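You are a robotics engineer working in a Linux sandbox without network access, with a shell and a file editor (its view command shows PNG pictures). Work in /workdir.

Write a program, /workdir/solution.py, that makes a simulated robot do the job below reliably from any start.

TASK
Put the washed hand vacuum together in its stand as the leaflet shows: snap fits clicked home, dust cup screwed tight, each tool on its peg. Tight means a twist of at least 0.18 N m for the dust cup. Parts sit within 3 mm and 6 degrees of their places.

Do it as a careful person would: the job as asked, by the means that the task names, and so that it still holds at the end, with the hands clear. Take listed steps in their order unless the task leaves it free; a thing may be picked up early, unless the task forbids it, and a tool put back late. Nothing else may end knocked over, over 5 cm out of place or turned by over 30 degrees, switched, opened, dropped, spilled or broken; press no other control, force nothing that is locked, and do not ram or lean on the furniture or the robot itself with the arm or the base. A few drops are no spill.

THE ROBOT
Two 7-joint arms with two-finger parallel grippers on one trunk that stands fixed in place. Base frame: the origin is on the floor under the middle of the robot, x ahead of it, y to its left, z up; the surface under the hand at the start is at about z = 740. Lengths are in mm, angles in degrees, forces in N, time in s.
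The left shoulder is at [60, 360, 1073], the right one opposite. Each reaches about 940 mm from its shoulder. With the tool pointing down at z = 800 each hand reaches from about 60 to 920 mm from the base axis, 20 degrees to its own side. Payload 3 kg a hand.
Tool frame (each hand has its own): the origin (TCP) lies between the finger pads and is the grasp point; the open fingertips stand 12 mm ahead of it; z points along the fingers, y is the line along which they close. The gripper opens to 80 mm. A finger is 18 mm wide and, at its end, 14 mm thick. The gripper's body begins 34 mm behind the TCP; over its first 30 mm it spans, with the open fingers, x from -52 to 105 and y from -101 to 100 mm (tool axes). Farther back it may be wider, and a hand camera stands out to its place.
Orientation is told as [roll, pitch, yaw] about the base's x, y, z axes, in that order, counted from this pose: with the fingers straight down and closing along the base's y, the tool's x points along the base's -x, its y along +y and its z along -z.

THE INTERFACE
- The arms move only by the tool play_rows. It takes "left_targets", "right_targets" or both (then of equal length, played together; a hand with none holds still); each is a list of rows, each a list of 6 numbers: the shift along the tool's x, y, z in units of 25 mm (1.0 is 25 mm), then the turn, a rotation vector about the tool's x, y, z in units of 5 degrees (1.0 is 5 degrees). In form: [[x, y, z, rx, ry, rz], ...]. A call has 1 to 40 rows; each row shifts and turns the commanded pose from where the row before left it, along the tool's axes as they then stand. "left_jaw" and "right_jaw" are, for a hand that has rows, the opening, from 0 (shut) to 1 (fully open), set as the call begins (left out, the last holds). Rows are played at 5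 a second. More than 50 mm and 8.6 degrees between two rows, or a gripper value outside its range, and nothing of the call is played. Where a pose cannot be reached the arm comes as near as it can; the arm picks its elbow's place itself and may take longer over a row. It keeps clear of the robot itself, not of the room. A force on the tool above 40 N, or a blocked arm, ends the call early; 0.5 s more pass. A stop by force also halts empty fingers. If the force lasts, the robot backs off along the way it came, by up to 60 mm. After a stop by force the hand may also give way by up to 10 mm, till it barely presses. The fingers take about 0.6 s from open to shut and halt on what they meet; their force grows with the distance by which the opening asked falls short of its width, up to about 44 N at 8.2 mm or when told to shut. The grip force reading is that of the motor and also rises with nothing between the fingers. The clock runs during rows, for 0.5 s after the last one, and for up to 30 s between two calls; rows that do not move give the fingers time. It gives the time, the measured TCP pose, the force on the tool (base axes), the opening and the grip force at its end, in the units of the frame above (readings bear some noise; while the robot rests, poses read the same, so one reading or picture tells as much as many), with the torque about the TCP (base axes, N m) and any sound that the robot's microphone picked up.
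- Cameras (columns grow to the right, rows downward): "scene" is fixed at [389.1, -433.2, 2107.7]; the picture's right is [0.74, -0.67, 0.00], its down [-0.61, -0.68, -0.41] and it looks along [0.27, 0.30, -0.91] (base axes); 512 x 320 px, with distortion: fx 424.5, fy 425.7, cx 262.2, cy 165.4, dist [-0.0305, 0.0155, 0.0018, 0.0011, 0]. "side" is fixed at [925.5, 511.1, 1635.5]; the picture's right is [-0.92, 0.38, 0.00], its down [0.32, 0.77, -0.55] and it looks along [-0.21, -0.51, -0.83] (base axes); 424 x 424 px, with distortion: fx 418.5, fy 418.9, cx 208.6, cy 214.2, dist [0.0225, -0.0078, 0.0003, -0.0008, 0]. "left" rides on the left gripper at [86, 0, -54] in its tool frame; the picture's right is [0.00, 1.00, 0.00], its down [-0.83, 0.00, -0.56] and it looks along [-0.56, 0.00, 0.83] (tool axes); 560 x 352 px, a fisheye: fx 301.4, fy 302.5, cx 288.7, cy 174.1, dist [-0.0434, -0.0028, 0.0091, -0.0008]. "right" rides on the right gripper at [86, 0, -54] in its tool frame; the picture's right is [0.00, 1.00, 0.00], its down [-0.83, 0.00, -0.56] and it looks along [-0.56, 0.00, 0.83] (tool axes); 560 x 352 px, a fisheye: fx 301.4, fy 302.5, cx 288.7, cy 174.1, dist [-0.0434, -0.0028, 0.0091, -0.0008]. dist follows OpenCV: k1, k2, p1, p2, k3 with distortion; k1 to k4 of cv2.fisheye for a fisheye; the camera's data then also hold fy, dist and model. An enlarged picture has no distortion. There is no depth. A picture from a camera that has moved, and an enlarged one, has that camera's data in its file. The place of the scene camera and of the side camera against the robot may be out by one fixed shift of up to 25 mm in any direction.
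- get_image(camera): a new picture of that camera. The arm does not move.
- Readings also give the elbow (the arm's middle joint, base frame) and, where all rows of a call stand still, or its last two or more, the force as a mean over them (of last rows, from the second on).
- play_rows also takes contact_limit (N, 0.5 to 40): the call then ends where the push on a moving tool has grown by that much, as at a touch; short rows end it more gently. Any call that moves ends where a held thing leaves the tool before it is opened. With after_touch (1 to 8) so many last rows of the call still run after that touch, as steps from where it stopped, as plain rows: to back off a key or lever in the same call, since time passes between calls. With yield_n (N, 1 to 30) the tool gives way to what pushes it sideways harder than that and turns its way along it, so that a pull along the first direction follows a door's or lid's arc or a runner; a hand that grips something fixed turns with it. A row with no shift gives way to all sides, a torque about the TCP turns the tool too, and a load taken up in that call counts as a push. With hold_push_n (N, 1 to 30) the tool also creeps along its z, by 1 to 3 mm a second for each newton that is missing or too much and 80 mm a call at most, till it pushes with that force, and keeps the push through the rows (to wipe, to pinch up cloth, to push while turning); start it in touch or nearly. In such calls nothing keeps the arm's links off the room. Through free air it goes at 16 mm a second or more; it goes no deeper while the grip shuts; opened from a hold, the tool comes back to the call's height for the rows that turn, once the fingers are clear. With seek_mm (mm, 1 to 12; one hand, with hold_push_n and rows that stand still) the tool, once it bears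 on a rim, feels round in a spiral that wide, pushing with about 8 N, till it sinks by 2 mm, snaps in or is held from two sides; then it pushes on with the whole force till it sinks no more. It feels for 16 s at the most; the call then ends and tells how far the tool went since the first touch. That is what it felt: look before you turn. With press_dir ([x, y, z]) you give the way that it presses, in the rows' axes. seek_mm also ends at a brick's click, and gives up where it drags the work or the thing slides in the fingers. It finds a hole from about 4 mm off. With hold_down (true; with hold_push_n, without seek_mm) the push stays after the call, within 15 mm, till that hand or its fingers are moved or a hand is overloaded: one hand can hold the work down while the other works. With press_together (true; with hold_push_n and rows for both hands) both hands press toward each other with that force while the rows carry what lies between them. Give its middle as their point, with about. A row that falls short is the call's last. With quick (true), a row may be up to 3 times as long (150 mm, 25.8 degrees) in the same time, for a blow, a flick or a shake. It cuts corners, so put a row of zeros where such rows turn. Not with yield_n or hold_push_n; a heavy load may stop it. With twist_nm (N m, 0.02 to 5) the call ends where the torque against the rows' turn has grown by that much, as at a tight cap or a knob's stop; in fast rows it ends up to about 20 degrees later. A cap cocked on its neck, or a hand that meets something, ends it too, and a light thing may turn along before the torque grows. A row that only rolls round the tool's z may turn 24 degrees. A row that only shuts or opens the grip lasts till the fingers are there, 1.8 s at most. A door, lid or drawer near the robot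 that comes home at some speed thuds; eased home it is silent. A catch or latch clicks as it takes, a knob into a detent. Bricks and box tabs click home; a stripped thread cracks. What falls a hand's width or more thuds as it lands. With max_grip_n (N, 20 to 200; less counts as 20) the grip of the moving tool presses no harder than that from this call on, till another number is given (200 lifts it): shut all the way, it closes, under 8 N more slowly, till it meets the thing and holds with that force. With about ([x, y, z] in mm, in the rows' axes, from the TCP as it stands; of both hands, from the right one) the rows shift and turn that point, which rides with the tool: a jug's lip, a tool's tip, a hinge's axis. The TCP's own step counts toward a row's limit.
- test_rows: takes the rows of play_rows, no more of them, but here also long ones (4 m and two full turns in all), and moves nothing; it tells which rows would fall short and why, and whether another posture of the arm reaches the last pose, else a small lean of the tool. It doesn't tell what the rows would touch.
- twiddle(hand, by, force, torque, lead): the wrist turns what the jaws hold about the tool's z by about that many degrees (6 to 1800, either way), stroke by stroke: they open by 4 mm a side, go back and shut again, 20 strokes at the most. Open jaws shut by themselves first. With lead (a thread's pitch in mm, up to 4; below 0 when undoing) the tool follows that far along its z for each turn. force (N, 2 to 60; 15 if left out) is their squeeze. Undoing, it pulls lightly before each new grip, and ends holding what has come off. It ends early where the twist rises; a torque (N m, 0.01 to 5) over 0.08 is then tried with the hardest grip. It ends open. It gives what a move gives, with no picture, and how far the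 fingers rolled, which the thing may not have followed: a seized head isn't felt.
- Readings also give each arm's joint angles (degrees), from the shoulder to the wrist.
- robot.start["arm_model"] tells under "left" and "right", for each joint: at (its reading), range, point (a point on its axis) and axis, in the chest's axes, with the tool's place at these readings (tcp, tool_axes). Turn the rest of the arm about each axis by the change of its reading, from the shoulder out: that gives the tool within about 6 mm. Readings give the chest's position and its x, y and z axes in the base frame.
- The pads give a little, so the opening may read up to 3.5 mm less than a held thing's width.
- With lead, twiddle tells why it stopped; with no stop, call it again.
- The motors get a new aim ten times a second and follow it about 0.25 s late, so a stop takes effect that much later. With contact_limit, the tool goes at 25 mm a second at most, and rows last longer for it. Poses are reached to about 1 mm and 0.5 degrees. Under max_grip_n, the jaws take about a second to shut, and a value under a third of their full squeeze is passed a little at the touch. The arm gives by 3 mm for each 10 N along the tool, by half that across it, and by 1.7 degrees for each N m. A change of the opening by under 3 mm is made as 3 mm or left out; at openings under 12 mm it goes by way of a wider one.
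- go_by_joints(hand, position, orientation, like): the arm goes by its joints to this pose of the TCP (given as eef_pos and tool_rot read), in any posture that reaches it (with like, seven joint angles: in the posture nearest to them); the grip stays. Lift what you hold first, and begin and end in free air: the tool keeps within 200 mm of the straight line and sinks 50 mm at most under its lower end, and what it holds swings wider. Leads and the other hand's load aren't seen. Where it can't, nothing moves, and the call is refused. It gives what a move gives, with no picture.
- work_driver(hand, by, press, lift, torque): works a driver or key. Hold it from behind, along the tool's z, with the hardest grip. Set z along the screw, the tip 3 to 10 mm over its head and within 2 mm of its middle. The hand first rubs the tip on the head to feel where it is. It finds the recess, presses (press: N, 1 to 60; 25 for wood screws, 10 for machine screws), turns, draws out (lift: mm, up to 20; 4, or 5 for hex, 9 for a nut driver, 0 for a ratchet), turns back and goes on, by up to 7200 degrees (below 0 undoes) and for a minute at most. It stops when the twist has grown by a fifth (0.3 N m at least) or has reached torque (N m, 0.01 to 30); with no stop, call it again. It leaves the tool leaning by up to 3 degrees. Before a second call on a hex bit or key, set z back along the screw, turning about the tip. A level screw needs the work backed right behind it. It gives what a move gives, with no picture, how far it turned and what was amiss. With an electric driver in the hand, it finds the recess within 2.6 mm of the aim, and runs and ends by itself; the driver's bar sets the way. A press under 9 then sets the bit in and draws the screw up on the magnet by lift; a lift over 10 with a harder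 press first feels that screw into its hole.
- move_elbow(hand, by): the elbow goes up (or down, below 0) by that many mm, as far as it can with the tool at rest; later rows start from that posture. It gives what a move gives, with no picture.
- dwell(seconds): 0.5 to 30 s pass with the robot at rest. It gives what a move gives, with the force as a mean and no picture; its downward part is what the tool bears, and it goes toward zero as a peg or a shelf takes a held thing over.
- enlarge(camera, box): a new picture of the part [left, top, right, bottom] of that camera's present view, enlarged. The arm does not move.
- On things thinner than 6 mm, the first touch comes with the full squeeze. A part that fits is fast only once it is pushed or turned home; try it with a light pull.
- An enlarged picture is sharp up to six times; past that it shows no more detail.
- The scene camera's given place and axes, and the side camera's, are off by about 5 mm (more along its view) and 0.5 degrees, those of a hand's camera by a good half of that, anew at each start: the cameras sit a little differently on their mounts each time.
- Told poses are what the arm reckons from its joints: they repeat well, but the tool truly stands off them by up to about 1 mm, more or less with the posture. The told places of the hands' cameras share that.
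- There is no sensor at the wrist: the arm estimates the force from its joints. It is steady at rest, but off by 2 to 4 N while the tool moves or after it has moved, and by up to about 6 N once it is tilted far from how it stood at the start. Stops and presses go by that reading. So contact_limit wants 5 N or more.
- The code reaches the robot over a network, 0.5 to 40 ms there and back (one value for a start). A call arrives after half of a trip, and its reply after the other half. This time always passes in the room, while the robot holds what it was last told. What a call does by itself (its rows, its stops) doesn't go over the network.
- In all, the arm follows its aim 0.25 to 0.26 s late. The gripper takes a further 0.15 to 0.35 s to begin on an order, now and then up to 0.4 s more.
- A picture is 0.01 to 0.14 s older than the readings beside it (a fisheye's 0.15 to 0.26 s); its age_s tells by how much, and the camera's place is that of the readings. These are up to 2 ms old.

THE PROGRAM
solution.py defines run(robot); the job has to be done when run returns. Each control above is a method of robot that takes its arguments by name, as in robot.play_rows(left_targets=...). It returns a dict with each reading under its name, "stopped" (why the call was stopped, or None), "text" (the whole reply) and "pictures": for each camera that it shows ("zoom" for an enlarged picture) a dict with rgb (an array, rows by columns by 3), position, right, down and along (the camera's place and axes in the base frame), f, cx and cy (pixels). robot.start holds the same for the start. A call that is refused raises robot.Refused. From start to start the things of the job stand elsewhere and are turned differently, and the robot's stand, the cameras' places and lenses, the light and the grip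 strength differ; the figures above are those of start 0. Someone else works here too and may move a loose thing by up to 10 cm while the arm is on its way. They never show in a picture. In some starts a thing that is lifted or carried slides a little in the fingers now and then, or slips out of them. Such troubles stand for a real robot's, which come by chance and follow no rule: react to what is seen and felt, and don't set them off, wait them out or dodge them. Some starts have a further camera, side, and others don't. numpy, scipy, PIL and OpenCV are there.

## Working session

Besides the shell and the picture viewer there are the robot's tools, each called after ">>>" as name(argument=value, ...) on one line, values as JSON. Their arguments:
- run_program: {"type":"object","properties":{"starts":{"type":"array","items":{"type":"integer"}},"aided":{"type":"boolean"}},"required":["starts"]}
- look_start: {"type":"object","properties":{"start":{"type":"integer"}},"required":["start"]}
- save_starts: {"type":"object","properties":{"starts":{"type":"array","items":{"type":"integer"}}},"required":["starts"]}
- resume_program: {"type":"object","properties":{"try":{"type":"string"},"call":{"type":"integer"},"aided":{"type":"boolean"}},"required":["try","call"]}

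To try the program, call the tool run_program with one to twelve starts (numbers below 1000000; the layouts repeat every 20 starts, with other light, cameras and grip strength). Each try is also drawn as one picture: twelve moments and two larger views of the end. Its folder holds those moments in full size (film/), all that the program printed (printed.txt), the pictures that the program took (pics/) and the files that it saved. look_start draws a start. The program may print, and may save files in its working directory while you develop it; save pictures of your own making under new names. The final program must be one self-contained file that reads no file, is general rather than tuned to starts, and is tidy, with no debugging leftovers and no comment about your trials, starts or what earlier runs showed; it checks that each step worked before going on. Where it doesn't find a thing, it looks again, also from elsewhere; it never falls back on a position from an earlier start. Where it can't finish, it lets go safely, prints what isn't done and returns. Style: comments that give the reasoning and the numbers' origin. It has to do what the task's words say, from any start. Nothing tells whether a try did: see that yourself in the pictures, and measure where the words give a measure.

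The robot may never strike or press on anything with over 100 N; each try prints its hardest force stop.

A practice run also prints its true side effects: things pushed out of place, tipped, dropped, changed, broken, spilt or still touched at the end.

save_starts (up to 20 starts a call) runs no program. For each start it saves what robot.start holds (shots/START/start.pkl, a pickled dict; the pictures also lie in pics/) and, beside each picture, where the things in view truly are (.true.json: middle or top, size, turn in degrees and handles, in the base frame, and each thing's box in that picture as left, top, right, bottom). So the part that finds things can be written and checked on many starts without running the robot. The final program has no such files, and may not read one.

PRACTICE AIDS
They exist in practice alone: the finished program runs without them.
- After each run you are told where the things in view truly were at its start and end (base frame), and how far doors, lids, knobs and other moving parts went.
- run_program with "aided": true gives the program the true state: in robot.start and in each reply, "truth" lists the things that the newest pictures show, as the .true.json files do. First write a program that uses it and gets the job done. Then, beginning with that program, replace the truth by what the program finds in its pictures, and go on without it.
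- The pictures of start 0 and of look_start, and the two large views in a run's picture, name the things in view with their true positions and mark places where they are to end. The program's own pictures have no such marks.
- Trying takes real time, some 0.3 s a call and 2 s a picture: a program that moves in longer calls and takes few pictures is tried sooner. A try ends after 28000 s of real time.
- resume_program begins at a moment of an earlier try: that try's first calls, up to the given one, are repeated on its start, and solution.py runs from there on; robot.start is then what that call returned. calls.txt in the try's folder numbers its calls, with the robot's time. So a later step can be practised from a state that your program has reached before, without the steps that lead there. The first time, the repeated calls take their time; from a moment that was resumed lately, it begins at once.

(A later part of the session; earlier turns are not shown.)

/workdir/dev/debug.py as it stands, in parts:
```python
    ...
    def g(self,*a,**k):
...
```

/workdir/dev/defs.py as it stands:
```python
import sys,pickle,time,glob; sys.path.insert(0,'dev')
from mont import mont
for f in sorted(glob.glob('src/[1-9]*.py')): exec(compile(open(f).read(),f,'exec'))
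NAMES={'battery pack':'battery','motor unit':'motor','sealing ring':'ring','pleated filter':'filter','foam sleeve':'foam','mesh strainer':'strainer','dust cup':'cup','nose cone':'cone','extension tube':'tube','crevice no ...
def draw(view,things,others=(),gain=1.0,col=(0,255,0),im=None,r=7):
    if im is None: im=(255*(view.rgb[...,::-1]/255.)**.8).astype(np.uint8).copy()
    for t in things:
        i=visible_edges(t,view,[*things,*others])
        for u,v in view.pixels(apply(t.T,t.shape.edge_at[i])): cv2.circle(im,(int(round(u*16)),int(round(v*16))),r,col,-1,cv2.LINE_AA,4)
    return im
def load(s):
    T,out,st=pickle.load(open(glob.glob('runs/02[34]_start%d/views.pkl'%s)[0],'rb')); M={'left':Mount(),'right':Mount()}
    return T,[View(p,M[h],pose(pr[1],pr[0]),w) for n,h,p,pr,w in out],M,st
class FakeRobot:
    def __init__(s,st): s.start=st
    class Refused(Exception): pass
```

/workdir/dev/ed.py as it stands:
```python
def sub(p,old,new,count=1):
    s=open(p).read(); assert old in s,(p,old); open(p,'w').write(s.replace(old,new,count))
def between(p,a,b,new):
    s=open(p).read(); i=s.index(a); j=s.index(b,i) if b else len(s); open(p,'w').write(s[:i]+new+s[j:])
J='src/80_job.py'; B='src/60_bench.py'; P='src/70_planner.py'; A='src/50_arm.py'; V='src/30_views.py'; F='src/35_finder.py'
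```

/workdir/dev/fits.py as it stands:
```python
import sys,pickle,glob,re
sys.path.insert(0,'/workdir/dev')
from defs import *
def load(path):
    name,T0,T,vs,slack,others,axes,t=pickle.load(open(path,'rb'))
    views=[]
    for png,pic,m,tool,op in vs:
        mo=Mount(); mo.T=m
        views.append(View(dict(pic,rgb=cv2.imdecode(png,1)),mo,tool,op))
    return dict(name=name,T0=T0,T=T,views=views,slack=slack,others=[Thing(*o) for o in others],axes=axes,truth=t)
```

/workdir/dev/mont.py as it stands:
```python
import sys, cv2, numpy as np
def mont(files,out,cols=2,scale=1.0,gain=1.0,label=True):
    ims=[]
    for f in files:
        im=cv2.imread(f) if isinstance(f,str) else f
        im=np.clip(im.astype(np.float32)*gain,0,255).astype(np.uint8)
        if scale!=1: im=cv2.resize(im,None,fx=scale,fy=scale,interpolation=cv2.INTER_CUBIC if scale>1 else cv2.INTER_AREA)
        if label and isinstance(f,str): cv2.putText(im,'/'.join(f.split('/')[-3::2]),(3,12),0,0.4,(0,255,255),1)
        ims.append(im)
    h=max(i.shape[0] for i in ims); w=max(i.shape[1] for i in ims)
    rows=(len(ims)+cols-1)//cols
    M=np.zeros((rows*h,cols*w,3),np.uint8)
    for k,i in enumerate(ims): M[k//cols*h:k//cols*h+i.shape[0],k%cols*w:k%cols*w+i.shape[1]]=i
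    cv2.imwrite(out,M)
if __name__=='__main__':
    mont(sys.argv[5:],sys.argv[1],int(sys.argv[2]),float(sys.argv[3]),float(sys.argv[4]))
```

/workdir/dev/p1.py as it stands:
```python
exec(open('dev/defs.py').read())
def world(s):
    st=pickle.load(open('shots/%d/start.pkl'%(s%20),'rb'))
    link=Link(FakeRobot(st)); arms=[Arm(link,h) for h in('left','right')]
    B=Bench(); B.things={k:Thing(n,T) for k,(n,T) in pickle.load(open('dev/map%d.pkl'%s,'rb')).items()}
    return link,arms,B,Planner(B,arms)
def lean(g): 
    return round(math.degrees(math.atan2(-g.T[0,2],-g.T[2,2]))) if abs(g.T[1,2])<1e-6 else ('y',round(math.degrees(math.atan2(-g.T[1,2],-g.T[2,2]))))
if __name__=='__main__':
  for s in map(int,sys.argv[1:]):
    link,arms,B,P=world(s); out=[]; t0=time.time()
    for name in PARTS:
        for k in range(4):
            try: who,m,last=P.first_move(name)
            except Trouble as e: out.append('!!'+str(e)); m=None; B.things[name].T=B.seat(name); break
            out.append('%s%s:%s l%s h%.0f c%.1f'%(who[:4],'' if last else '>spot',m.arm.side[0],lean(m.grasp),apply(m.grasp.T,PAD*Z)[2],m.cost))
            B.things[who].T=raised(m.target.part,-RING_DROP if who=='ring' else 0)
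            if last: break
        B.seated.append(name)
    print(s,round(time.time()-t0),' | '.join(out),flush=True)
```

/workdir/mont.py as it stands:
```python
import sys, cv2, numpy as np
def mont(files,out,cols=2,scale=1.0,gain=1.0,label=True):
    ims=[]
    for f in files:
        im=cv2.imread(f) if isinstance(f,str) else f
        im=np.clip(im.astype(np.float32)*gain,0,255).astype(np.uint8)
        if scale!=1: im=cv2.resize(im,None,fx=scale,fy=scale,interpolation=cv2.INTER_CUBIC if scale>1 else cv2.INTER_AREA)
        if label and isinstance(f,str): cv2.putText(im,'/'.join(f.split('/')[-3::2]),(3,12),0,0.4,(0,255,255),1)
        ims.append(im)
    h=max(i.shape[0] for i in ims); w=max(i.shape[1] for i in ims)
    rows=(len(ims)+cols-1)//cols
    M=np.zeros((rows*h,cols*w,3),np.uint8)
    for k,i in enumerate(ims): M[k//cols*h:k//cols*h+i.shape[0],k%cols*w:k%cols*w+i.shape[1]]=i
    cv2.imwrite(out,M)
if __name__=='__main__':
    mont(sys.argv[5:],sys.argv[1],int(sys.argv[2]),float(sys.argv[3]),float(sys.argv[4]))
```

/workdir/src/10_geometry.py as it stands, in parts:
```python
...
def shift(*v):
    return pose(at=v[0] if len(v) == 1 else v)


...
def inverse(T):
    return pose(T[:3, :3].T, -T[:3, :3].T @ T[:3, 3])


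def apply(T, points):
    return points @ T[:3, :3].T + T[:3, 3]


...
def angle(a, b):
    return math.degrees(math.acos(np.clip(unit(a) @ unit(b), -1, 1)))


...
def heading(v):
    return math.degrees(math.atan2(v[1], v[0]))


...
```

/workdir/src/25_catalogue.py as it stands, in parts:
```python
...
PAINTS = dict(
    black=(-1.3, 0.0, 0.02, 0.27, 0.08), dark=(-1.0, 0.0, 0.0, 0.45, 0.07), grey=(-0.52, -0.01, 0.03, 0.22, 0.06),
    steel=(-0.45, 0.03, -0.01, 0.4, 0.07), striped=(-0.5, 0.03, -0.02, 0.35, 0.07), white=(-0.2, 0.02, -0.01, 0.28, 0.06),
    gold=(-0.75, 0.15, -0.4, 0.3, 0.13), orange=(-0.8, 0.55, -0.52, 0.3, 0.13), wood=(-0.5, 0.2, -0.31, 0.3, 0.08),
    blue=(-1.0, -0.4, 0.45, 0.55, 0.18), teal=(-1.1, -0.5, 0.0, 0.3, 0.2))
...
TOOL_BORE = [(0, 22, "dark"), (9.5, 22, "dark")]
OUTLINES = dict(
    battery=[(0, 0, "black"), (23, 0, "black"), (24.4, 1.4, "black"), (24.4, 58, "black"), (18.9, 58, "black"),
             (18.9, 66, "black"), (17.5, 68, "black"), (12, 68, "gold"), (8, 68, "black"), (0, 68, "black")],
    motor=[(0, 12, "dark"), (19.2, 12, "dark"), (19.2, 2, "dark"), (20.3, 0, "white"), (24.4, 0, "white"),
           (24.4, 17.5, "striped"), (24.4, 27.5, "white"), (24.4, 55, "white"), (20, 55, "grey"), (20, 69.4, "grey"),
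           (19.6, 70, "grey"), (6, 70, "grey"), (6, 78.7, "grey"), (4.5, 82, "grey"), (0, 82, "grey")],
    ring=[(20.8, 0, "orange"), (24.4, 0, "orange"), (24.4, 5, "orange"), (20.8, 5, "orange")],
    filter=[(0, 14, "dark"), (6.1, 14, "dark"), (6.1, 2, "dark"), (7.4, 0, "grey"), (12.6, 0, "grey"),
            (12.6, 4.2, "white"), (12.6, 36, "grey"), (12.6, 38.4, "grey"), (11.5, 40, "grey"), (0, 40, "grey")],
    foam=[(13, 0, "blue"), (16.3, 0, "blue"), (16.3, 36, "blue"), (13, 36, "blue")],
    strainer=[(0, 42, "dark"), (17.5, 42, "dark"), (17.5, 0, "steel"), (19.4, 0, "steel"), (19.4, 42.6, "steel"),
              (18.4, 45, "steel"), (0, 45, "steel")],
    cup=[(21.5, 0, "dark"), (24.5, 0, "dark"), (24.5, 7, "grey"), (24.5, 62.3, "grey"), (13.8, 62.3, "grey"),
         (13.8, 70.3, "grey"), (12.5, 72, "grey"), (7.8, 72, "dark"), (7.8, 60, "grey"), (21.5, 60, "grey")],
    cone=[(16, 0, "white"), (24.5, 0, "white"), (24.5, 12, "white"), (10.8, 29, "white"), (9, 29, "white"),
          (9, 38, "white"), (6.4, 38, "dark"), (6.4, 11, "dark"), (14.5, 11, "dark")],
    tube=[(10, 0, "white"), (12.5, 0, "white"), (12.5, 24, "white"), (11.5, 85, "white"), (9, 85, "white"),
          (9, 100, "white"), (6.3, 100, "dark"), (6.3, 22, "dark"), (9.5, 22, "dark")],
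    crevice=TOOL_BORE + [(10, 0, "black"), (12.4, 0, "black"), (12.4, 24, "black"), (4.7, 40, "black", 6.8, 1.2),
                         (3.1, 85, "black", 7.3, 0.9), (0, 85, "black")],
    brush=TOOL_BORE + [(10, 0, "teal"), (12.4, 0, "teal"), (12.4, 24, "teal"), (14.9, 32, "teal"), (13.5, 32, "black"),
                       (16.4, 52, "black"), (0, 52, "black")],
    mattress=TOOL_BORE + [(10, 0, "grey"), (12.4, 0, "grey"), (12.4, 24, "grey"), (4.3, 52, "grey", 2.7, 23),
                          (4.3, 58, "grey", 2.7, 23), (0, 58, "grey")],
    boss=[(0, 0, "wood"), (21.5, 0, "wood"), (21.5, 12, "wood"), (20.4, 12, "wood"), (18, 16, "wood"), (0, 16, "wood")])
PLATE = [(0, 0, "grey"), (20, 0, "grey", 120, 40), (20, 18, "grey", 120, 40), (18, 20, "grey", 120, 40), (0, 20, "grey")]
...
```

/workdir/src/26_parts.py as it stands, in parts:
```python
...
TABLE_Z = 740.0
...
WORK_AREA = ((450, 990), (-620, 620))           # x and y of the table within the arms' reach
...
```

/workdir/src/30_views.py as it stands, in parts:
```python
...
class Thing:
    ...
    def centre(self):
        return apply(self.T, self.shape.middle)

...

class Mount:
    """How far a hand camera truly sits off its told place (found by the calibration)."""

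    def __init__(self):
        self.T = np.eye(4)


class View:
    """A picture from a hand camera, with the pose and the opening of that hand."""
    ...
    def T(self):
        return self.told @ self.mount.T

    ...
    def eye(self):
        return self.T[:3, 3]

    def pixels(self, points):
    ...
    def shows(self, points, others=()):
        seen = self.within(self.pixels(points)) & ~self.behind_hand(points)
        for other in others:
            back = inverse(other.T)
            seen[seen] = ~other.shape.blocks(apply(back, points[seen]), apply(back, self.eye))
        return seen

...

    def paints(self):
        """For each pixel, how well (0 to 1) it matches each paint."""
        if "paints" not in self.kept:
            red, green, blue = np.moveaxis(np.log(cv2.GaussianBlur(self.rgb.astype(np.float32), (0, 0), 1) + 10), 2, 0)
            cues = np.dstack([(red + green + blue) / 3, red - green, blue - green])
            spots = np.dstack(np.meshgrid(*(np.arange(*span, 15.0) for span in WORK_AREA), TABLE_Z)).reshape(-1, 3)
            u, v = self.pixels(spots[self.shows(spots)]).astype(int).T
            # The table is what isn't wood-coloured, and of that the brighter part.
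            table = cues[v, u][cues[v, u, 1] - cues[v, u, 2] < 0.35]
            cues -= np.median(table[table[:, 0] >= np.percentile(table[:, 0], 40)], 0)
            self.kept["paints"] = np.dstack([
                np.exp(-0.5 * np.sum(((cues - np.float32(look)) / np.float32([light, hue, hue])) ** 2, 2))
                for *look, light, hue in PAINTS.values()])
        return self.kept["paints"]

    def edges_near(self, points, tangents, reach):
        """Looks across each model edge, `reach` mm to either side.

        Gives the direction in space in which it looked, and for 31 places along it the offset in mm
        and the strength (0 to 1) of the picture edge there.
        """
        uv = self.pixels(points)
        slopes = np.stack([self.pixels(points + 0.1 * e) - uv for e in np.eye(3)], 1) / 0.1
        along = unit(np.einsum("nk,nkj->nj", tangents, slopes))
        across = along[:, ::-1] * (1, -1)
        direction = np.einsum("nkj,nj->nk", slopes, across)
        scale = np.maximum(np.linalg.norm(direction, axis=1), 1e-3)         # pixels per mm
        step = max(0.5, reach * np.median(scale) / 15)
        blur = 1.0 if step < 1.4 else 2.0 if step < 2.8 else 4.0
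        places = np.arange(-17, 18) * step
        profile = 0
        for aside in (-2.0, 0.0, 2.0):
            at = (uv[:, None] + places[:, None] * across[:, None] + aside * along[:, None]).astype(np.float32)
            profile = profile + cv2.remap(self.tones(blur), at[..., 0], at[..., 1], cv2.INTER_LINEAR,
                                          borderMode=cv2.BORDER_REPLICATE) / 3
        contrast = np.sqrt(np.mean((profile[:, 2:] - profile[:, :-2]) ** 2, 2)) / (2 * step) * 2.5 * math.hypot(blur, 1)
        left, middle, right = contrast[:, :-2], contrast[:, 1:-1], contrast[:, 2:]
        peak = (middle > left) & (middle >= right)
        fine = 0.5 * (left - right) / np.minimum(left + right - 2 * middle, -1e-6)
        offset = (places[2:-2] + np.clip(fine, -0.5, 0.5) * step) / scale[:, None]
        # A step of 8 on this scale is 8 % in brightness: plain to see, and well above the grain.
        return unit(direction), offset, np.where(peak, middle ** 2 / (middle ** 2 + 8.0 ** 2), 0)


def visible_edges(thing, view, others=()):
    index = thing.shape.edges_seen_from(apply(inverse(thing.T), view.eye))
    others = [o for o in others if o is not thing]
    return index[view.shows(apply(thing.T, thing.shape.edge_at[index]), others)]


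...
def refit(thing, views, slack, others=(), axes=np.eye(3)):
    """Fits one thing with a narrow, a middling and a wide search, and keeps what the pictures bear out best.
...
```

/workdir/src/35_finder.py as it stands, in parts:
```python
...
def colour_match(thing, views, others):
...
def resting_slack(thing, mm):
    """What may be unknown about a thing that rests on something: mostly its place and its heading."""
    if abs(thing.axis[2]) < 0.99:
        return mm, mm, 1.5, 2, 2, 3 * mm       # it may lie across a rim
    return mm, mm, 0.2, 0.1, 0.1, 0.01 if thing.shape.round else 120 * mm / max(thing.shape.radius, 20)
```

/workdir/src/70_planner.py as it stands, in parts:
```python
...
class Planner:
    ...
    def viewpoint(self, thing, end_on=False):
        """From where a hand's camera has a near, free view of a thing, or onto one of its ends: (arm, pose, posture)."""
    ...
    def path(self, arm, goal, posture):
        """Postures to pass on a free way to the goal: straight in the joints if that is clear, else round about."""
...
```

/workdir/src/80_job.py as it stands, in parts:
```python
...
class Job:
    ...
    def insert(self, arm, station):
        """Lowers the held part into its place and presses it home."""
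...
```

```bash
cd /workdir && export OMP_NUM_THREADS=1 OPENBLAS_NUM_THREADS=1; cat > dev/e1.py <<'E'
import sys; sys.path.insert(0,'dev')
from ed import *
C='src/25_catalogue.py'
between(C,'OUTLINES = dict(','    boss=','''OUTLINES = dict(
    battery=[(0, 0, "black"), (23, 0, "black"), (24.6, 1.8, "black"), (24.6, 57.8, "black"), (19.1, 57.8, "black"),
             (19.1, 65.9, "black"), (17.6, 68, "black"), (12, 68, "gold"), (8, 68, "black"), (0, 68, "black")],
    motor=[(0, 12, "dark"), (19.4, 12, "dark"), (19.4, 2, "dark"), (20.4, 0, "white"), (24.6, 0, "white"),
           (24.6, 17.1, "striped"), (24.6, 27.6, "white"), (24.6, 55, "white"), (20.2, 55, "grey"), (20.2, 69.5, "grey"),
           (19.7, 70, "grey"), (6, 70, "grey"), (6, 78.7, "grey"), (4.5, 82, "grey"), (0, 82, "grey")],
    ring=[(21, 0, "orange"), (24.6, 0, "orange"), (24.6, 5, "orange"), (21, 5, "orange")],
    filter=[(0, 14, "dark"), (6.1, 14, "dark"), (6.1, 2, "dark"), (7.4, 0, "grey"), (12.7, 0, "grey"),
            (12.7, 4.1, "white"), (12.7, 36, "grey"), (12.7, 38.3, "grey"), (11.6, 40, "grey"), (0, 40, "grey")],
    foam=[(13, 0, "blue"), (16.3, 0, "blue"), (16.3, 36, "blue"), (13, 36, "blue")],
    strainer=[(0, 42, "dark"), (17.7, 42, "dark"), (17.7, 0, "steel"), (19.6, 0, "steel"), (19.6, 42.3, "steel"),
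              (18.6, 45, "steel"), (0, 45, "steel")],
    cup=[(21.7, 0, "dark"), (24.7, 0, "dark"), (24.7, 7, "grey"), (24.7, 62.7, "grey"), (14, 62.7, "grey"),
         (14, 70.3, "grey"), (12.6, 72, "grey"), (8, 72, "dark"), (8, 60, "grey"), (21.7, 60, "grey")],
    cone=[(16, 0, "white"), (24.6, 0, "white"), (24.6, 12, "white"), (11, 29.2, "white"), (9.1, 29.2, "white"),
          (9.1, 38, "white"), (6.4, 38, "dark"), (6.4, 11, "dark"), (14.5, 11, "dark")],
    tube=[(10, 0, "white"), (12.6, 0, "white"), (12.6, 24, "white"), (11.6, 85, "white"), (9.1, 85, "white"),
          (9.1, 100, "white"), (6.4, 100, "dark"), (6.4, 22, "dark"), (9.5, 22, "dark")],
    crevice=TOOL_BORE + [(10, 0, "black"), (12.5, 0, "black"), (12.5, 24, "black"), (4.8, 40, "black", 6.8, 1.2),
                         (3.2, 85, "black", 7.3, 0.9), (0, 85, "black")],
    brush=TOOL_BORE + [(10, 0, "teal"), (12.5, 0, "teal"), (12.5, 24, "teal"), (15, 32, "teal"), (13.6, 32, "black"),
                       (16.6, 52, "black"), (0, 52, "black")],
    mattress=TOOL_BORE + [(10, 0, "grey"), (12.5, 0, "grey"), (12.5, 24, "grey"), (4.4, 52, "grey", 2.7, 23),
                          (4.4, 58, "grey", 2.7, 23), (0, 58, "grey")],
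''')
sub(V,'''class Mount:
    """How far a hand camera truly sits off its told place (found by the calibration)."""

    def __init__(self):
        self.T = np.eye(4)
''','''class Mount:
    """What is learnt about a hand camera."""

    def __init__(self):
        self.T = np.eye(4)      # how far it truly sits off its told place
        self.white = None       # how the table looks in its pictures
''')
between(V,'    def paints(self):','    def edges_near(','''    def paints(self):
        """For each pixel, how well (0 to 1) it matches each paint."""
        if "paints" not in self.kept:
            red, green, blue = np.moveaxis(np.log(cv2.GaussianBlur(self.rgb.astype(np.float32), (0, 0), 1) + 10), 2, 0)
            cues = np.dstack([(red + green + blue) / 3, red - green, blue - green])
            if self.picture.get("model") == "fisheye":      # an enlarged view may show no table; it goes by the plain ones
                spots = np.dstack(np.meshgrid(*(np.arange(*span, 15.0) for span in WORK_AREA), TABLE_Z)).reshape(-1, 3)
                u, v = self.pixels(spots[self.shows(spots)]).astype(int).T
                # The table is what isn't wood-coloured, and of that the brighter part.
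                table = cues[v, u][cues[v, u, 1] - cues[v, u, 2] < 0.35]
                self.mount.whites.append(np.median(table[table[:, 0] >= np.percentile(table[:, 0], 40)], 0))
                cues -= self.mount.whites[-1]
            else:
                cues -= np.median(self.mount.whites, 0)
            self.kept["paints"] = np.dstack([
                np.exp(-0.5 * np.sum(((cues - np.float32(look)) / np.float32([light, hue, hue])) ** 2, 2))
                for *look, light, hue in PAINTS.values()])
        return self.kept["paints"]

''')
sub(V,'self.white = None       # how the table looks in its pictures','self.whites = []        # how the table has looked in its pictures')
E
python dev/e1.py; cat > dev/col.py <<'E'
import sys,json; sys.path.insert(0,'dev')
from fits import *
import collections
res=collections.defaultdict(list)
for run in sys.argv[1:]:
    W={}
    for side in('left','right'):
        m=Mount()
        for f in sorted(glob.glob(f'runs/{run}/pics/*_{side}.png'))[1:7]:
            p=json.load(open(f[:-4]+'.json')); p['rgb']=cv2.imread(f)[...,::-1]
            View(p,m,shift(0,0,5000),80).paints()
        W[side]=m.whites
    L=open(f'runs/{run}/log.txt').read().split('\n'); hand={}; h='l'; sh={}
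    for l in L:
        m=re.match(r'\d+ (play|go_b) (.)',l)
        if m: h=m.group(2)
        m=re.match(r'   fit (\d+) \w+ share ([\d.]+)',l)
        if m: hand[int(m.group(1))]='left' if h=='l' else 'right'; sh[int(m.group(1))]=float(m.group(2))
    for f in sorted(glob.glob(f'runs/{run}/fit*.pkl')):
        n=int(f[-7:-4]); d=load(f); v=d['views'][-1]; v.mount.whites=W[hand[n]]
        if not v.mount.whites: continue
        t=Thing(d['name'],d['T']); c=colour_match(t,[v],d['others'])
        err=np.linalg.norm(t.centre-d['truth']['centre']) if d['truth'] else -1
        ne=len(visible_edges(t,v,d['others']))
        res[d['name']].append((round(c,2),sh[n],round(err),ne,run[-1]+':'+str(n)))
for k,r in res.items():
    r.sort(); print(k,len(r),'median',r[len(r)//2][0],*r[:7])
E
python dev/col.py 031_start0 031_start1 031_start2 2>&1 | sed 's/np.float64//g; s/[()]//g' | cut -c1-330
```

```text
battery 46 median 0.47 0.16, 0.36, 26, 473, '0:139' 0.18, 0.32, 26, 471, '0:136' 0.2, 0.35, 15, 460, '0:138' 0.23, 0.34, 16, 491, '0:135' 0.24, 0.28, 25, 484, '0:11' 0.24, 0.46, 3, 431, '0:137' 0.25, 0.45, 2, 426, '0:134'
stand 14 median 0.78 0.64, 0.54, 1, 508, '0:8' 0.65, 0.69, 1, 182, '1:111' 0.73, 0.6, 0, 442, '2:8' 0.75, 0.44, 2, 1161, '0:6' 0.75, 0.46, 1, 520, '1:98' 0.76, 0.48, 1, 1061, '2:6' 0.76, 0.57, 1, 559, '1:8'
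motor 47 median 0.54 0.21, 0.68, 2, 396, '0:19' 0.22, 0.68, 2, 398, '0:20' 0.25, 0.17, 312, 550, '2:16' 0.26, 0.16, 22, 508, '0:12' 0.28, 0.15, 315, 542, '2:17' 0.31, 0.17, 245, 540, '0:16' 0.33, 0.81, 1, 277, '0:21'
ring 29 median 0.45 0.02, 0.45, 17, 161, '0:128' 0.06, 0.35, 13, 298, '0:36' 0.06, 0.37, 13, 298, '2:38' 0.27, 0.35, 4, 172, '0:127' 0.29, 0.55, 2, 125, '1:32' 0.38, 0.85, 1, 255, '1:25' 0.38, 0.86, 2, 257, '0:29'
filter 35 median 0.62 0.0, 0.0, 3, 0, '0:125' 0.15, 0.12, 13, 123, '0:126' 0.21, 0.69, 2, 119, '0:43' 0.48, 0.66, 2, 197, '0:42' 0.5, 0.7, 1, 212, '2:42' 0.5, 0.71, 1, 212, '2:41' 0.51, 0.59, 1, 152, '0:54'
foam 65 median 0.61 0.04, 0.23, 42, 203, '0:124' 0.04, 0.24, 30, 184, '0:123' 0.05, 0.8, 7, 26, '0:120' 0.06, 0.37, 39, 212, '0:59' 0.06, 0.46, 20, 167, '0:122' 0.06, 0.5, 21, 192, '0:121' 0.08, 0.33, 40, 202, '0:60'
strainer 47 median 0.52 0.1, 0.46, 246, 148, '2:71' 0.11, 0.5, 246, 150, '2:89' 0.12, 0.45, 245, 146, '2:98' 0.14, 0.51, 245, 169, '2:80' 0.3, 0.35, 251, 168, '2:90' 0.3, 0.38, 250, 179, '2:81' 0.36, 0.28, 252, 183, '2:99'
crevice 17 median 0.69 0.52, 0.43, 15, 181, '1:142' 0.61, 0.72, 3, 186, '0:73' 0.63, 0.65, 3, 185, '0:75' 0.63, 0.84, 3, 184, '0:74' 0.64, 0.83, 1, 174, '1:119' 0.67, 0.82, 1, 187, '1:115' 0.68, 0.9, 2, 181, '1:140'
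tube 17 median 0.76 0.64, 0.79, 2, 279, '0:80' 0.64, 0.81, 2, 279, '0:79' 0.69, 0.35, 11, 281, '1:139' 0.71, 0.46, 8, 248, '1:138' 0.72, 0.77, 3, 219, '0:82' 0.72, 0.85, 1, 161, '1:129' 0.75, 0.8, 2, 214, '0:81'
cup 39 median 0.59 0.33, 0.75, 2, 165, '0:113' 0.35, 0.72, 1, 164, '0:110' 0.36, 0.75, 2, 162, '0:111' 0.42, 0.72, 2, 122, '1:75' 0.44, 0.23, 408, 463, '0:105' 0.49, 0.82, 2, 274, '0:86' 0.49, 0.82, 3, 284, '0:100'
cone 10 median 0.74 0.71, 0.8, 1, 301, '1:83' 0.73, 0.64, 2, 278, '1:92' 0.73, 0.64, 2, 279, '1:91' 0.73, 0.79, 1, 287, '1:85' 0.74, 0.59, 1, 187, '1:87' 0.74, 0.59, 2, 193, '1:89' 0.74, 0.62, 1, 277, '1:149'
mattress 12 median 0.72 0.69, 0.33, 7, 195, '1:148' 0.7, 0.55, 3, 262, '1:102' 0.7, 0.56, 2, 261, '1:101' 0.71, 0.53, 2, 205, '1:146' 0.71, 0.54, 3, 253, '1:103' 0.72, 0.44, 1, 208, '1:147' 0.72, 0.66, 1, 134, '1:99'
brush 12 median 0.85 0.39, 0.24, 21, 218, '1:145' 0.67, 0.8, 2, 171, '1:110' 0.67, 0.85, 1, 171, '1:107' 0.74, 0.85, 1, 170, '1:108' 0.76, 0.88, 2, 225, '1:143' 0.76, 0.88, 2, 225, '1:144' 0.85, 0.79, 1, 221, '1:106'
```

```bash
cd /workdir && grep -n "slipped\|>> \|map strainer\|TROUBLE" runs/031_start2/log.txt | sed -n 30,75p | cut -c1-150; grep -n "strainer share" runs/031_start2/log.txt | head -12 | cut -c1-200
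```

```text
261:>> sits_home left ring cpu 61
265:>> install filter cpu 62
266:>> check_filter cpu 62
271:>> take filter cost 4.4 rise 130 48 grasp [6.0, 0.0, 17.0, -1.0, 0.0, -0.0] cpu 62
284:>> insert left cpu 63
298:>> press left filter cpu 63
305:>> secure left filter cpu 63
306:>> sits_home left filter cpu 63
310:>> install foam cpu 64
311:>> take foam cost 0.1 rise 130 72 grasp [0.0, 0.0, 36.0, 0.0, 0.0, -1.0] cpu 64
328:>> insert left cpu 64
345:>> secure left foam cpu 65
346:>> sits_home left foam cpu 65
353:>> install strainer cpu 65
354:>> take strainer cost 0.2 rise 130 72 grasp [0.0, 0.0, 40.0, 0.0, 0.0, -1.0] cpu 66
367:!! TROUBLE in take the strainer slipped out of the fingers
368:!! TROUBLE in install the strainer slipped out of the fingers
369:>> recover cpu 66
375:>> survey cpu 66
414:>> check_seated cpu 78
418:>> sits_home left foam cpu 78
425:>> check_seat cpu 78
428:>> secure left strainer cpu 78
429:>> sits_home left strainer cpu 78
435:>> tamp strainer cpu 79
436:!! TROUBLE in tamp no hand can press on the strainer
437:!! TROUBLE in secure no hand can press on the strainer
438:!! TROUBLE in check_seat no hand can press on the strainer
439:!! TROUBLE in survey no hand can press on the strainer
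440:>> recover cpu 79
446:>> survey cpu 79
485:>> check_seated cpu 91
489:>> sits_home left foam cpu 91
496:>> check_seat cpu 92
499:>> secure left strainer cpu 92
500:>> sits_home left strainer cpu 92
506:>> tamp strainer cpu 92
507:!! TROUBLE in tamp no hand can press on the strainer
508:!! TROUBLE in secure no hand can press on the strainer
509:!! TROUBLE in check_seat no hand can press on the strainer
510:!! TROUBLE in survey no hand can press on the strainer
511:>> recover cpu 92
517:>> survey cpu 92
557:>> check_seated cpu 104
561:>> sits_home left foam cpu 104
568:>> check_seat cpu 105
359:   fit 63 strainer share 0.77 at [564.4, 348.8, 769.1] tilt 0.1 moved [-0.2, 0.6, 0.0] 0.0 deg | truth [565.0, 349.0, 768.0] 0 err [-0.6, -0.2, 1.1]
361:   fit 64 strainer share 0.80 at [564.1, 348.7, 769.2] tilt 0.1 moved [-0.3, -0.0, 0.1] 0.0 deg | truth [565.0, 349.0, 768.0] 0 err [-0.9, -0.3, 1.2]
362:   fit 65 strainer share 0.78 at [564.2, 348.7, 769.3] tilt 0.1 moved [0.1, 0.0, 0.0] 0.0 deg | truth [565.0, 349.0, 768.0] 0 err [-0.8, -0.3, 1.3]
430:   fit 71 strainer share 0.46 at [679.0, 165.1, 897.9] tilt 5.7 moved [0.8, -0.3, -12.6] 5.7 deg | truth [607.0, 359.0, 765.0] 90 err [72.0, -193.9, 132.9]
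431:   fit 72 strainer share 0.26 at [678.1, 165.6, 919.7] tilt 1.2 moved [-0.1, 0.2, -2.8] 1.2 deg | truth [607.0, 359.0, 765.0] 90 err [71.1, -193.4, 154.7]
432:   fit 73 strainer share 0.34 at [677.7, 164.4, 923.7] tilt 20.8 moved [-0.6, -1.0, -10.9] 20.9 deg | truth [607.0, 359.0, 765.0] 90 err [70.7, -194.6, 158.7]
433:   fit 74 strainer share 0.36 at [679.3, 164.9, 944.6] tilt 10.2 moved [1.1, -0.5, -1.9] 10.2 deg | truth [607.0, 359.0, 765.0] 90 err [72.3, -194.1, 179.6]
501:   fit 80 strainer share 0.51 at [678.8, 166.0, 898.5] tilt 6.0 moved [0.3, 0.6, -12.0] 6.0 deg | truth [607.0, 359.0, 765.0] 90 err [71.8, -193.0, 133.5]
502:   fit 81 strainer share 0.38 at [679.8, 167.8, 908.4] tilt 6.4 moved [1.3, 2.4, -14.1] 6.5 deg | truth [607.0, 359.0, 765.0] 90 err [72.8, -191.2, 143.4]
503:   fit 82 strainer share 0.32 at [680.0, 165.2, 937.6] tilt 6.2 moved [1.5, -0.2, 3.1] 6.2 deg | truth [607.0, 359.0, 765.0] 90 err [73.0, -193.8, 172.6]
504:   fit 83 strainer share 0.38 at [679.4, 164.8, 943.1] tilt 8.3 moved [1.0, -0.6, -3.4] 8.3 deg | truth [607.0, 359.0, 765.0] 90 err [72.4, -194.2, 178.1]
573:   fit 89 strainer share 0.50 at [678.9, 165.2, 897.7] tilt 7.1 moved [0.7, -0.2, -12.8] 7.1 deg | truth [607.0, 359.0, 765.0] 90 err [71.9, -193.8, 132.7]
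```

```bash
cd /workdir && sed -n 354,372p runs/031_start2/log.txt | cut -c1-200; ls runs/031_start2/pics | sed -n 75,130p | grep png | tr '\n' ' '; python - <<'E'
import cv2,glob,sys
sys.path.insert(0,'dev')
from mont import mont
fs=sorted(glob.glob('runs/031_start2/pics/*_left.png'))
print(fs[7:15])
mont(['runs/031_start2/fit064.jpg',fs[8],fs[13],fs[12]],'v/a.png',2,1.2,1.2)
E
```

```text
>> take strainer cost 0.2 rise 130 72 grasp [0.0, 0.0, 40.0, 0.0, 0.0, -1.0] cpu 66
270 play l n4 [678.8, 165.0, 996.1] [-0.3, 1.8, -15.0] F [2.3, 0.8, 0.6] Tz 0.36 w 48.3 0.0 
271 go_b l n0 [635.5, 263.2, 955.1] [0.3, 0.9, -7.8] F [0.9, -0.6, 1.0] Tz 0.2 w 48.3 0.0 
272 go_b l n0 [564.6, 348.4, 916.6] [0.0, -0.2, -0.1] F [2.5, -1.0, -0.6] Tz 0.15 w 48.3 0.1 
273 play l n3 [564.6, 348.3, 916.6] [0.0, -0.2, -0.2] F [2.4, -1.0, -0.7] Tz 0.15 w 48.3 0.0 
   fit 63 strainer share 0.77 at [564.4, 348.8, 769.1] tilt 0.1 moved [-0.2, 0.6, 0.0] 0.0 deg | truth [565.0, 349.0, 768.0] 0 err [-0.6, -0.2, 1.1]
275 play l n8 [564.5, 348.7, 818.2] [0.0, -0.2, -0.1] F [0.7, 0.0, 1.4] Tz 0.27 w 48.3 0.0 
   fit 64 strainer share 0.80 at [564.1, 348.7, 769.2] tilt 0.1 moved [-0.3, -0.0, 0.1] 0.0 deg | truth [565.0, 349.0, 768.0] 0 err [-0.9, -0.3, 1.2]
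   fit 65 strainer share 0.78 at [564.2, 348.7, 769.3] tilt 0.1 moved [0.1, 0.0, 0.0] 0.0 deg | truth [565.0, 349.0, 768.0] 0 err [-0.8, -0.3, 1.3]
277 play l n10 [564.2, 348.7, 786.6] [0.0, -0.2, -0.1] F [1.1, -0.1, 0.7] Tz 0.21 w 48.3 0.1 
278 play l n4 [564.2, 348.7, 786.6] [0.0, -0.2, -0.1] F [1.6, 0.2, 0.8] Tz 0.21 w 38.6 31.5 
279 play l n10 [563.9, 348.9, 800.5] [0.0, -0.2, -0.1] F [1.5, 1.3, -0.9] Tz 0.18 w 38.6 31.2 
280 play l n9 [563.6, 348.8, 916.3] [0.0, -0.2, -0.1] F [1.9, 1.6, -0.8] Tz 0.17 w 0.0 24.5 stopped in row 9 (left hand): the held thing left the tool; the commanded pose is now the measured one heard
!! TROUBLE in take the strainer slipped out of the fingers
!! TROUBLE in install the strainer slipped out of the fingers
>> recover cpu 66
281 play r n4 [419.9, -420.0, 1060.0] [0.1, 0.0, -0.2] F [0.3, 0.5, -1.2] Tz -0.05 w 79.9 0.1 
282 play l n4 [563.6, 348.8, 916.1] [0.0, -0.2, -0.1] F [1.8, 1.7, -0.8] Tz 0.16 w 10.0 0.0 
283 go_b l n0 [500.7, 390.3, 1001.7] [0.0, -0.3, -0.1] F [3.0, -0.2, 1.6] Tz 0.1 w 10.0 0.1 
179_zoom.png 181_zoom.png 187_zoom.png 193_zoom.png 197_zoom.png 209_zoom.png 215_zoom.png 218_zoom.png 223_zoom.png 226_zoom.png 230_zoom.png 233_zoom.png 236_zoom.png 240_zoom.png 245_zoom.png 247_zoom.png 252_zoom.png 259_zoom.png 262_zoom.png 273_zoom.png 279_zoom.png 281_zoom.png 289_zoom.png 293_zoom.png 296_zoom.png 300_zoom.png 305_zoom.png 310_zoom.png ['runs/031_start2/pics/114_left.png', 'runs/031_start2/pics/117_left.png', 'runs/031_start2/pics/122_left.png', 'runs/031_start2/pics/126_left.png', 'runs/031_start2/pics/129_left.png', 'runs/031_start2/pics/134_left.png', 'runs/031_start2/pics/326_left.png', 'runs/031_start2/pics/330_left.png']
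```

View /workdir/v/a.png

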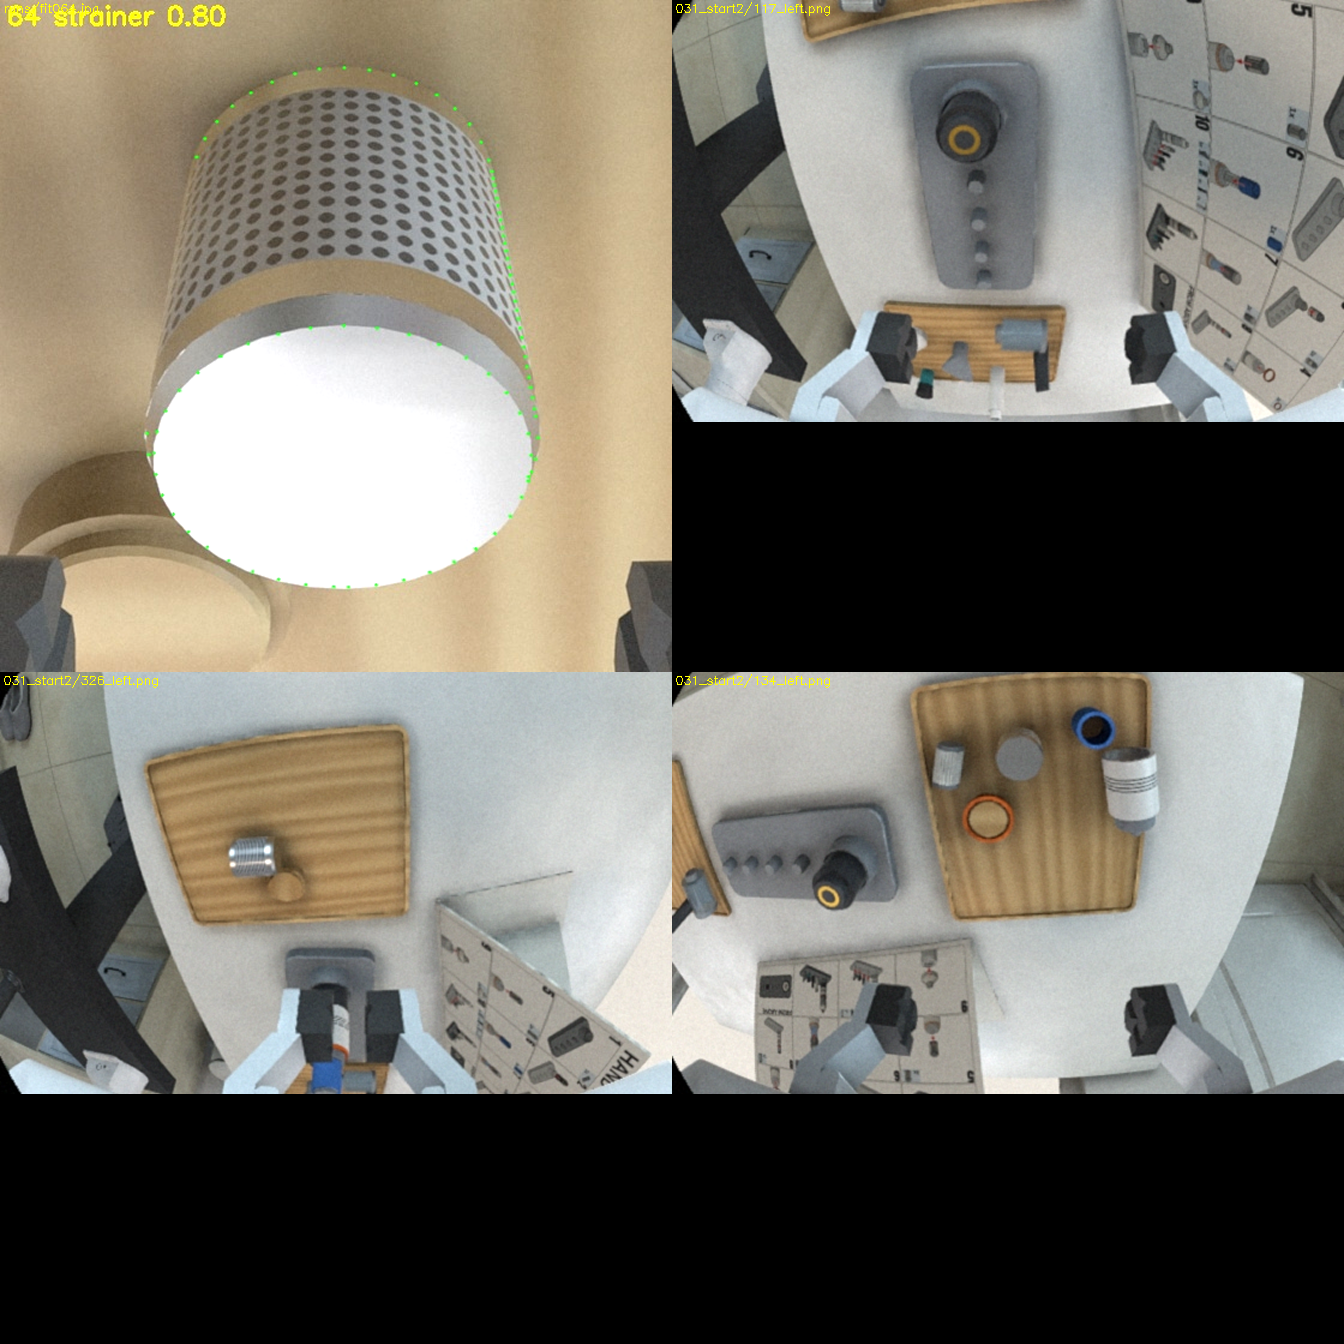

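```bash
cd /workdir && export OMP_NUM_THREADS=1 OPENBLAS_NUM_THREADS=1; cat > dev/band.py <<'E'
import sys; sys.path.insert(0,'dev')
from fits import *
for run,n in (('031_start2',64),('031_start2',63),('031_start1',0),('031_start0',0)):
    if n==0:
        n=[int(l.split()[1]) for l in open(f'runs/{run}/log.txt') if l.startswith('   fit') and ' strainer ' in l][1]
    d=load(f'runs/{run}/fit{n:03d}.pkl'); v=d['views'][-1]; t=Thing('strainer',d['T'])
    refit(t,[v],resting_slack(t,1))
    e=apply(inverse(t.T),v.eye); a0=math.atan2(e[1],e[0]); a=a0+np.linspace(-.9,.9,200)
    out=[]
    for z in np.arange(0,44,.5):
        uv=v.pixels(apply(t.T,np.c_[19.6*np.cos(a),19.6*np.sin(a),np.full(200,z)])).astype(np.float32)
        p=cv2.remap(v.rgb,uv[None,:,0],uv[None,:,1],1)[0].astype(float); out.append((z,p.mean(0)))
    m=np.array([o[1] for o in out]); g=np.linalg.norm(np.diff(m,axis=0),axis=1)
    print(run,n,[(out[k][0]+.25,int(g[k])) for k in np.argsort(-g)[:9]])
    print([int(x) for x in (m[:,0]-m[:,2])[::2]])
E
python dev/band.py | sed 's/np.float64//g'
```

```text
031_start2 64 [((30.75), 38), ((33.25), 36), ((29.25), 36), ((34.75), 35), ((22.75), 35), ((26.75), 34), ((25.25), 33), ((18.75), 32), ((35.75), 31)]
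[33, 39, 39, 39, 38, 17, 11, 8, 8, 10, 6, 9, 8, 6, 10, 6, 6, 8, 4, 8, 6, 4, 8, 4, 5, 7, 3, 7, 4, 3, 7, 2, 4, 5, 1, 5, 3, 37, 42, 41, 41, 41, 10, 1]
031_start2 63 [((31.75), 23), ((34.25), 22), ((29.25), 22), ((33.25), 21), ((27.75), 21), ((25.25), 20), ((23.75), 20), ((21.25), 19), ((30.75), 19)]
[31, 36, 37, 37, 34, 23, 18, 16, 16, 17, 15, 17, 16, 15, 16, 14, 15, 15, 13, 15, 14, 13, 15, 13, 14, 13, 12, 14, 11, 12, 14, 10, 12, 12, 10, 13, 16, 35, 40, 40, 41, 38, 20, 13]
031_start1 58 [((34.75), 25), ((30.75), 25), ((36.25), 24), ((29.25), 23), ((22.75), 23), ((26.75), 22), ((21.25), 22), ((14.75), 21), ((25.25), 21)]
[19, 22, 22, 22, 20, 4, 3, 0, 1, 2, 0, 2, 0, -1, 2, -2, -2, -2, -6, -3, -5, -7, -4, -7, -6, -5, -9, -5, -7, -9, -5, -9, -8, -6, -10, -7, -8, 0, 1, 1, 2, 1, -4, -8]
031_start0 62 [((34.75), 31), ((30.75), 30), ((26.75), 29), ((22.75), 29), ((33.25), 28), ((18.75), 27), ((29.25), 27), ((25.25), 26), ((14.75), 25)]
[28, 33, 33, 33, 32, 14, 9, 7, 7, 8, 5, 7, 6, 5, 7, 5, 5, 7, 4, 6, 5, 3, 7, 4, 4, 6, 2, 5, 3, 1, 4, 1, 2, 3, 0, 3, 1, 21, 25, 25, 25, 25, 11, 7]
```

```bash
cd /workdir && export OMP_NUM_THREADS=1 OPENBLAS_NUM_THREADS=1; grep -n "TROUBLE" runs/031_start0/log.txt | cut -c1-140 | awk -F'TROUBLE in ' '{print $1 $2}' | head -30; ls runs/031_start0/state*; cat dev/p4.py
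```

```text
106:!! take the motor isn't where it was
107:!! install the motor isn't where it was
533:!! insert the cup doesn't go in
534:!! install the cup doesn't go in
665:!! insert the motor isn't where it was
666:!! install the motor isn't where it was
726:!! check_seated no camera can get near the strainer
727:!! survey no camera can get near the strainer
874:!! install the motor isn't to be seen
937:!! tamp no hand can press on the battery
938:!! secure no hand can press on the battery
939:!! check_seat no hand can press on the battery
940:!! survey no hand can press on the battery
runs/031_start0/state0056.pkl
runs/031_start0/state0081.pkl
runs/031_start0/state0150.pkl
runs/031_start0/state0183.pkl
runs/031_start0/state0214.pkl
runs/031_start0/state0247.pkl
runs/031_start0/state0276.pkl
runs/031_start0/state0304.pkl
runs/031_start0/state0503.pkl
runs/031_start0/state0730.pkl
exec(open('dev/p1.py').read().split("if __name__")[0])
for s in map(int,sys.argv[1:]):
    link,arms,B,P=world(s); B.settle(); out=[]
    for n in ('battery','motor','ring'): B.things[n].T=B.seat(n); B.seated.append(n)
    f=B.things['filter']
    for flip in (0,1):
        f.T=f.T@about(turn(X,180),f.shape.middle)
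        try: who,m,last=P.first_move('filter'); out.append('%s%s:%s l%s h%.0f c%.1f'%(who[:4],'' if last else '>spot',m.arm.side[0],lean(m.grasp),apply(m.grasp.T,PAD*Z)[2],m.cost))
        except Trouble as e: out.append('!!')
    for n in ('filter','foam','strainer','cup'): B.things[n].T=B.seat(n); B.seated.append(n)
    t0=time.time()
    try:
        (h,hg,hs),(t,tg,ts)=P.screwing()
        out.append(('hold',h.side,round(heading((hs.part@hg.T)[:3,2])),round(float(hs.cost),1),int(hs.rise),hs.posture.round().tolist(),'turn',round(float(ts.cost),1),ts.posture.round().tolist()))
    except Trouble as e: out.append('!!'+str(e))
    print(s,B.seat('cup')[:2,3].round(),out,round(time.time()-t0),flush=True)
```

```bash
cd /workdir && export OMP_NUM_THREADS=1 OPENBLAS_NUM_THREADS=1; sed -n 712,728p runs/031_start0/log.txt | cut -c1-200; cat dev/p1.py | head -20; cat > dev/v1.py <<'E'
exec(open('dev/p1.py').read().split("if __name__")[0])
link,arms,B,P=world(100)
n,things,seated,mounts,tight=pickle.load(open('runs/031_start0/state0503.pkl','rb'))
B.things={k:Thing(*v) for k,v in things.items()}; B.seated=seated
for k,t in B.things.items(): print(k,t.centre.round(),round(angle(t.axis,Z)))
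for n in seated:
    try: a,T,q=P.viewpoint(B.things[n]); print(n,a.side,T[:3,3].round(),round(heading(T[:3,0])))
    except Trouble as e: print(e)
E
python dev/v1.py
```

```text
585 go_b r n0 [639.8, -100.1, 1020.0] [0.1, 0.3, -0.2] F [0.5, -1.6, 2.2] Tz -0.25 w 66.4 0.1 
586 play r n3 [639.9, -100.2, 1020.2] [0.1, 0.3, 0.0] F [0.3, -1.8, 2.1] Tz -0.27 w 66.4 0.0 
588 go_b r n0 [693.2, -90.7, 1000.2] [-1.9, 4.0, -49.4] F [-1.3, -1.9, 3.4] Tz -0.05 w 66.4 0.0 
589 go_b r n0 [719.9, -30.3, 1020.0] [-0.2, 0.1, -90.2] F [-1.0, -1.2, 0.1] Tz 0.06 w 66.4 0.1 
590 play r n3 [720.0, -30.5, 1020.1] [-0.2, 0.1, -90.1] F [-0.7, -1.3, 0.0] Tz 0.09 w 66.4 0.1 
592 go_b r n0 [699.4, -250.1, 1020.8] [0.1, 0.0, -90.2] F [-0.8, -0.2, 1.5] Tz -0.03 w 66.4 0.0 
593 play r n3 [699.5, -249.9, 1020.8] [0.0, 0.0, -90.2] F [-0.9, -0.3, 1.5] Tz -0.02 w 66.4 0.1 
595 go_b r n0 [645.3, -306.6, 1023.8] [0.5, 0.9, -45.4] F [-1.0, -0.4, 1.6] Tz 0.0 w 66.4 0.0 
596 go_b r n0 [579.4, -350.4, 1020.3] [0.2, 0.0, -0.1] F [2.2, -1.8, 1.6] Tz -0.32 w 66.4 0.1  [9.0, -0.0, -9.0, 0.0, -0.0, 0.0, 0.0]
597 play r n3 [579.6, -350.2, 1020.2] [0.2, 0.1, -0.2] F [2.2, -1.8, 1.7] Tz -0.31 w 66.4 0.1 
599 go_b r n0 [501.2, -390.7, 1050.7] [1.4, 0.1, -0.2] F [1.4, -1.9, 0.8] Tz -0.17 w 66.4 0.1 
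600 go_b r n0 [419.7, -420.1, 1060.4] [0.0, 0.1, -0.1] F [2.6, -1.8, 1.2] Tz -0.08 w 66.4 0.0 
601 play r n3 [419.7, -420.1, 1060.3] [0.0, 0.1, -0.1] F [2.6, -1.9, 1.2] Tz -0.08 w 66.4 0.1 
>> check_seated cpu 122
!! TROUBLE in check_seated no camera can get near the strainer
!! TROUBLE in survey no camera can get near the strainer
>> recover cpu 123
exec(open('dev/defs.py').read())
def world(s):
    st=pickle.load(open('shots/%d/start.pkl'%(s%20),'rb'))
    link=Link(FakeRobot(st)); arms=[Arm(link,h) for h in('left','right')]
    B=Bench(); B.things={k:Thing(n,T) for k,(n,T) in pickle.load(open('dev/map%d.pkl'%s,'rb')).items()}
    return link,arms,B,Planner(B,arms)
def lean(g): 
    return round(math.degrees(math.atan2(-g.T[0,2],-g.T[2,2]))) if abs(g.T[1,2])<1e-6 else ('y',round(math.degrees(math.atan2(-g.T[1,2],-g.T[2,2]))))
if __name__=='__main__':
  for s in map(int,sys.argv[1:]):
    link,arms,B,P=world(s); out=[]; t0=time.time()
    for name in PARTS:
        for k in range(4):
            try: who,m,last=P.first_move(name)
            except Trouble as e: out.append('!!'+str(e)); m=None; B.things[name].T=B.seat(name); break
            out.append('%s%s:%s l%s h%.0f c%.1f'%(who[:4],'' if last else '>spot',m.arm.side[0],lean(m.grasp),apply(m.grasp.T,PAD*Z)[2],m.cost))
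            B.things[who].T=raised(m.target.part,-RING_DROP if who=='ring' else 0)
            if last: break
        B.seated.append(name)
    print(s,round(time.time()-t0),' | '.join(out),flush=True)
stand [777. -28. 763.] 0
first tray [ 752. -328.  745.] 0
second tray [754. 272. 745.] 0
leaflet [1031. -110.  869.] 60
brush [ 716. -254.  772.] 0
cone [ 651. -300.  765.] 0
mattress [ 890. -446.  769.] 0
boss [760. 222. 754.] 0
battery [778.  67. 794.] 0
motor [778.  66. 859.] 0
ring [778.  66. 876.] 0
filter [777.  66. 908.] 0
foam [778.  66. 906.] 0
strainer [778.  65. 911.] 0
crevice [654. -28. 782.] 0
tube [654.  43. 790.] 0
cup [ 845. -308.  771.] 90
battery left [764. 144. 975.] 100
motor left [766.  56. 950.] -140
ring left [789.  62. 928.] 160
filter left [777.  66. 978.] 160
foam left [778.  66. 974.] 160
strainer left [775.  66. 983.] 160
```

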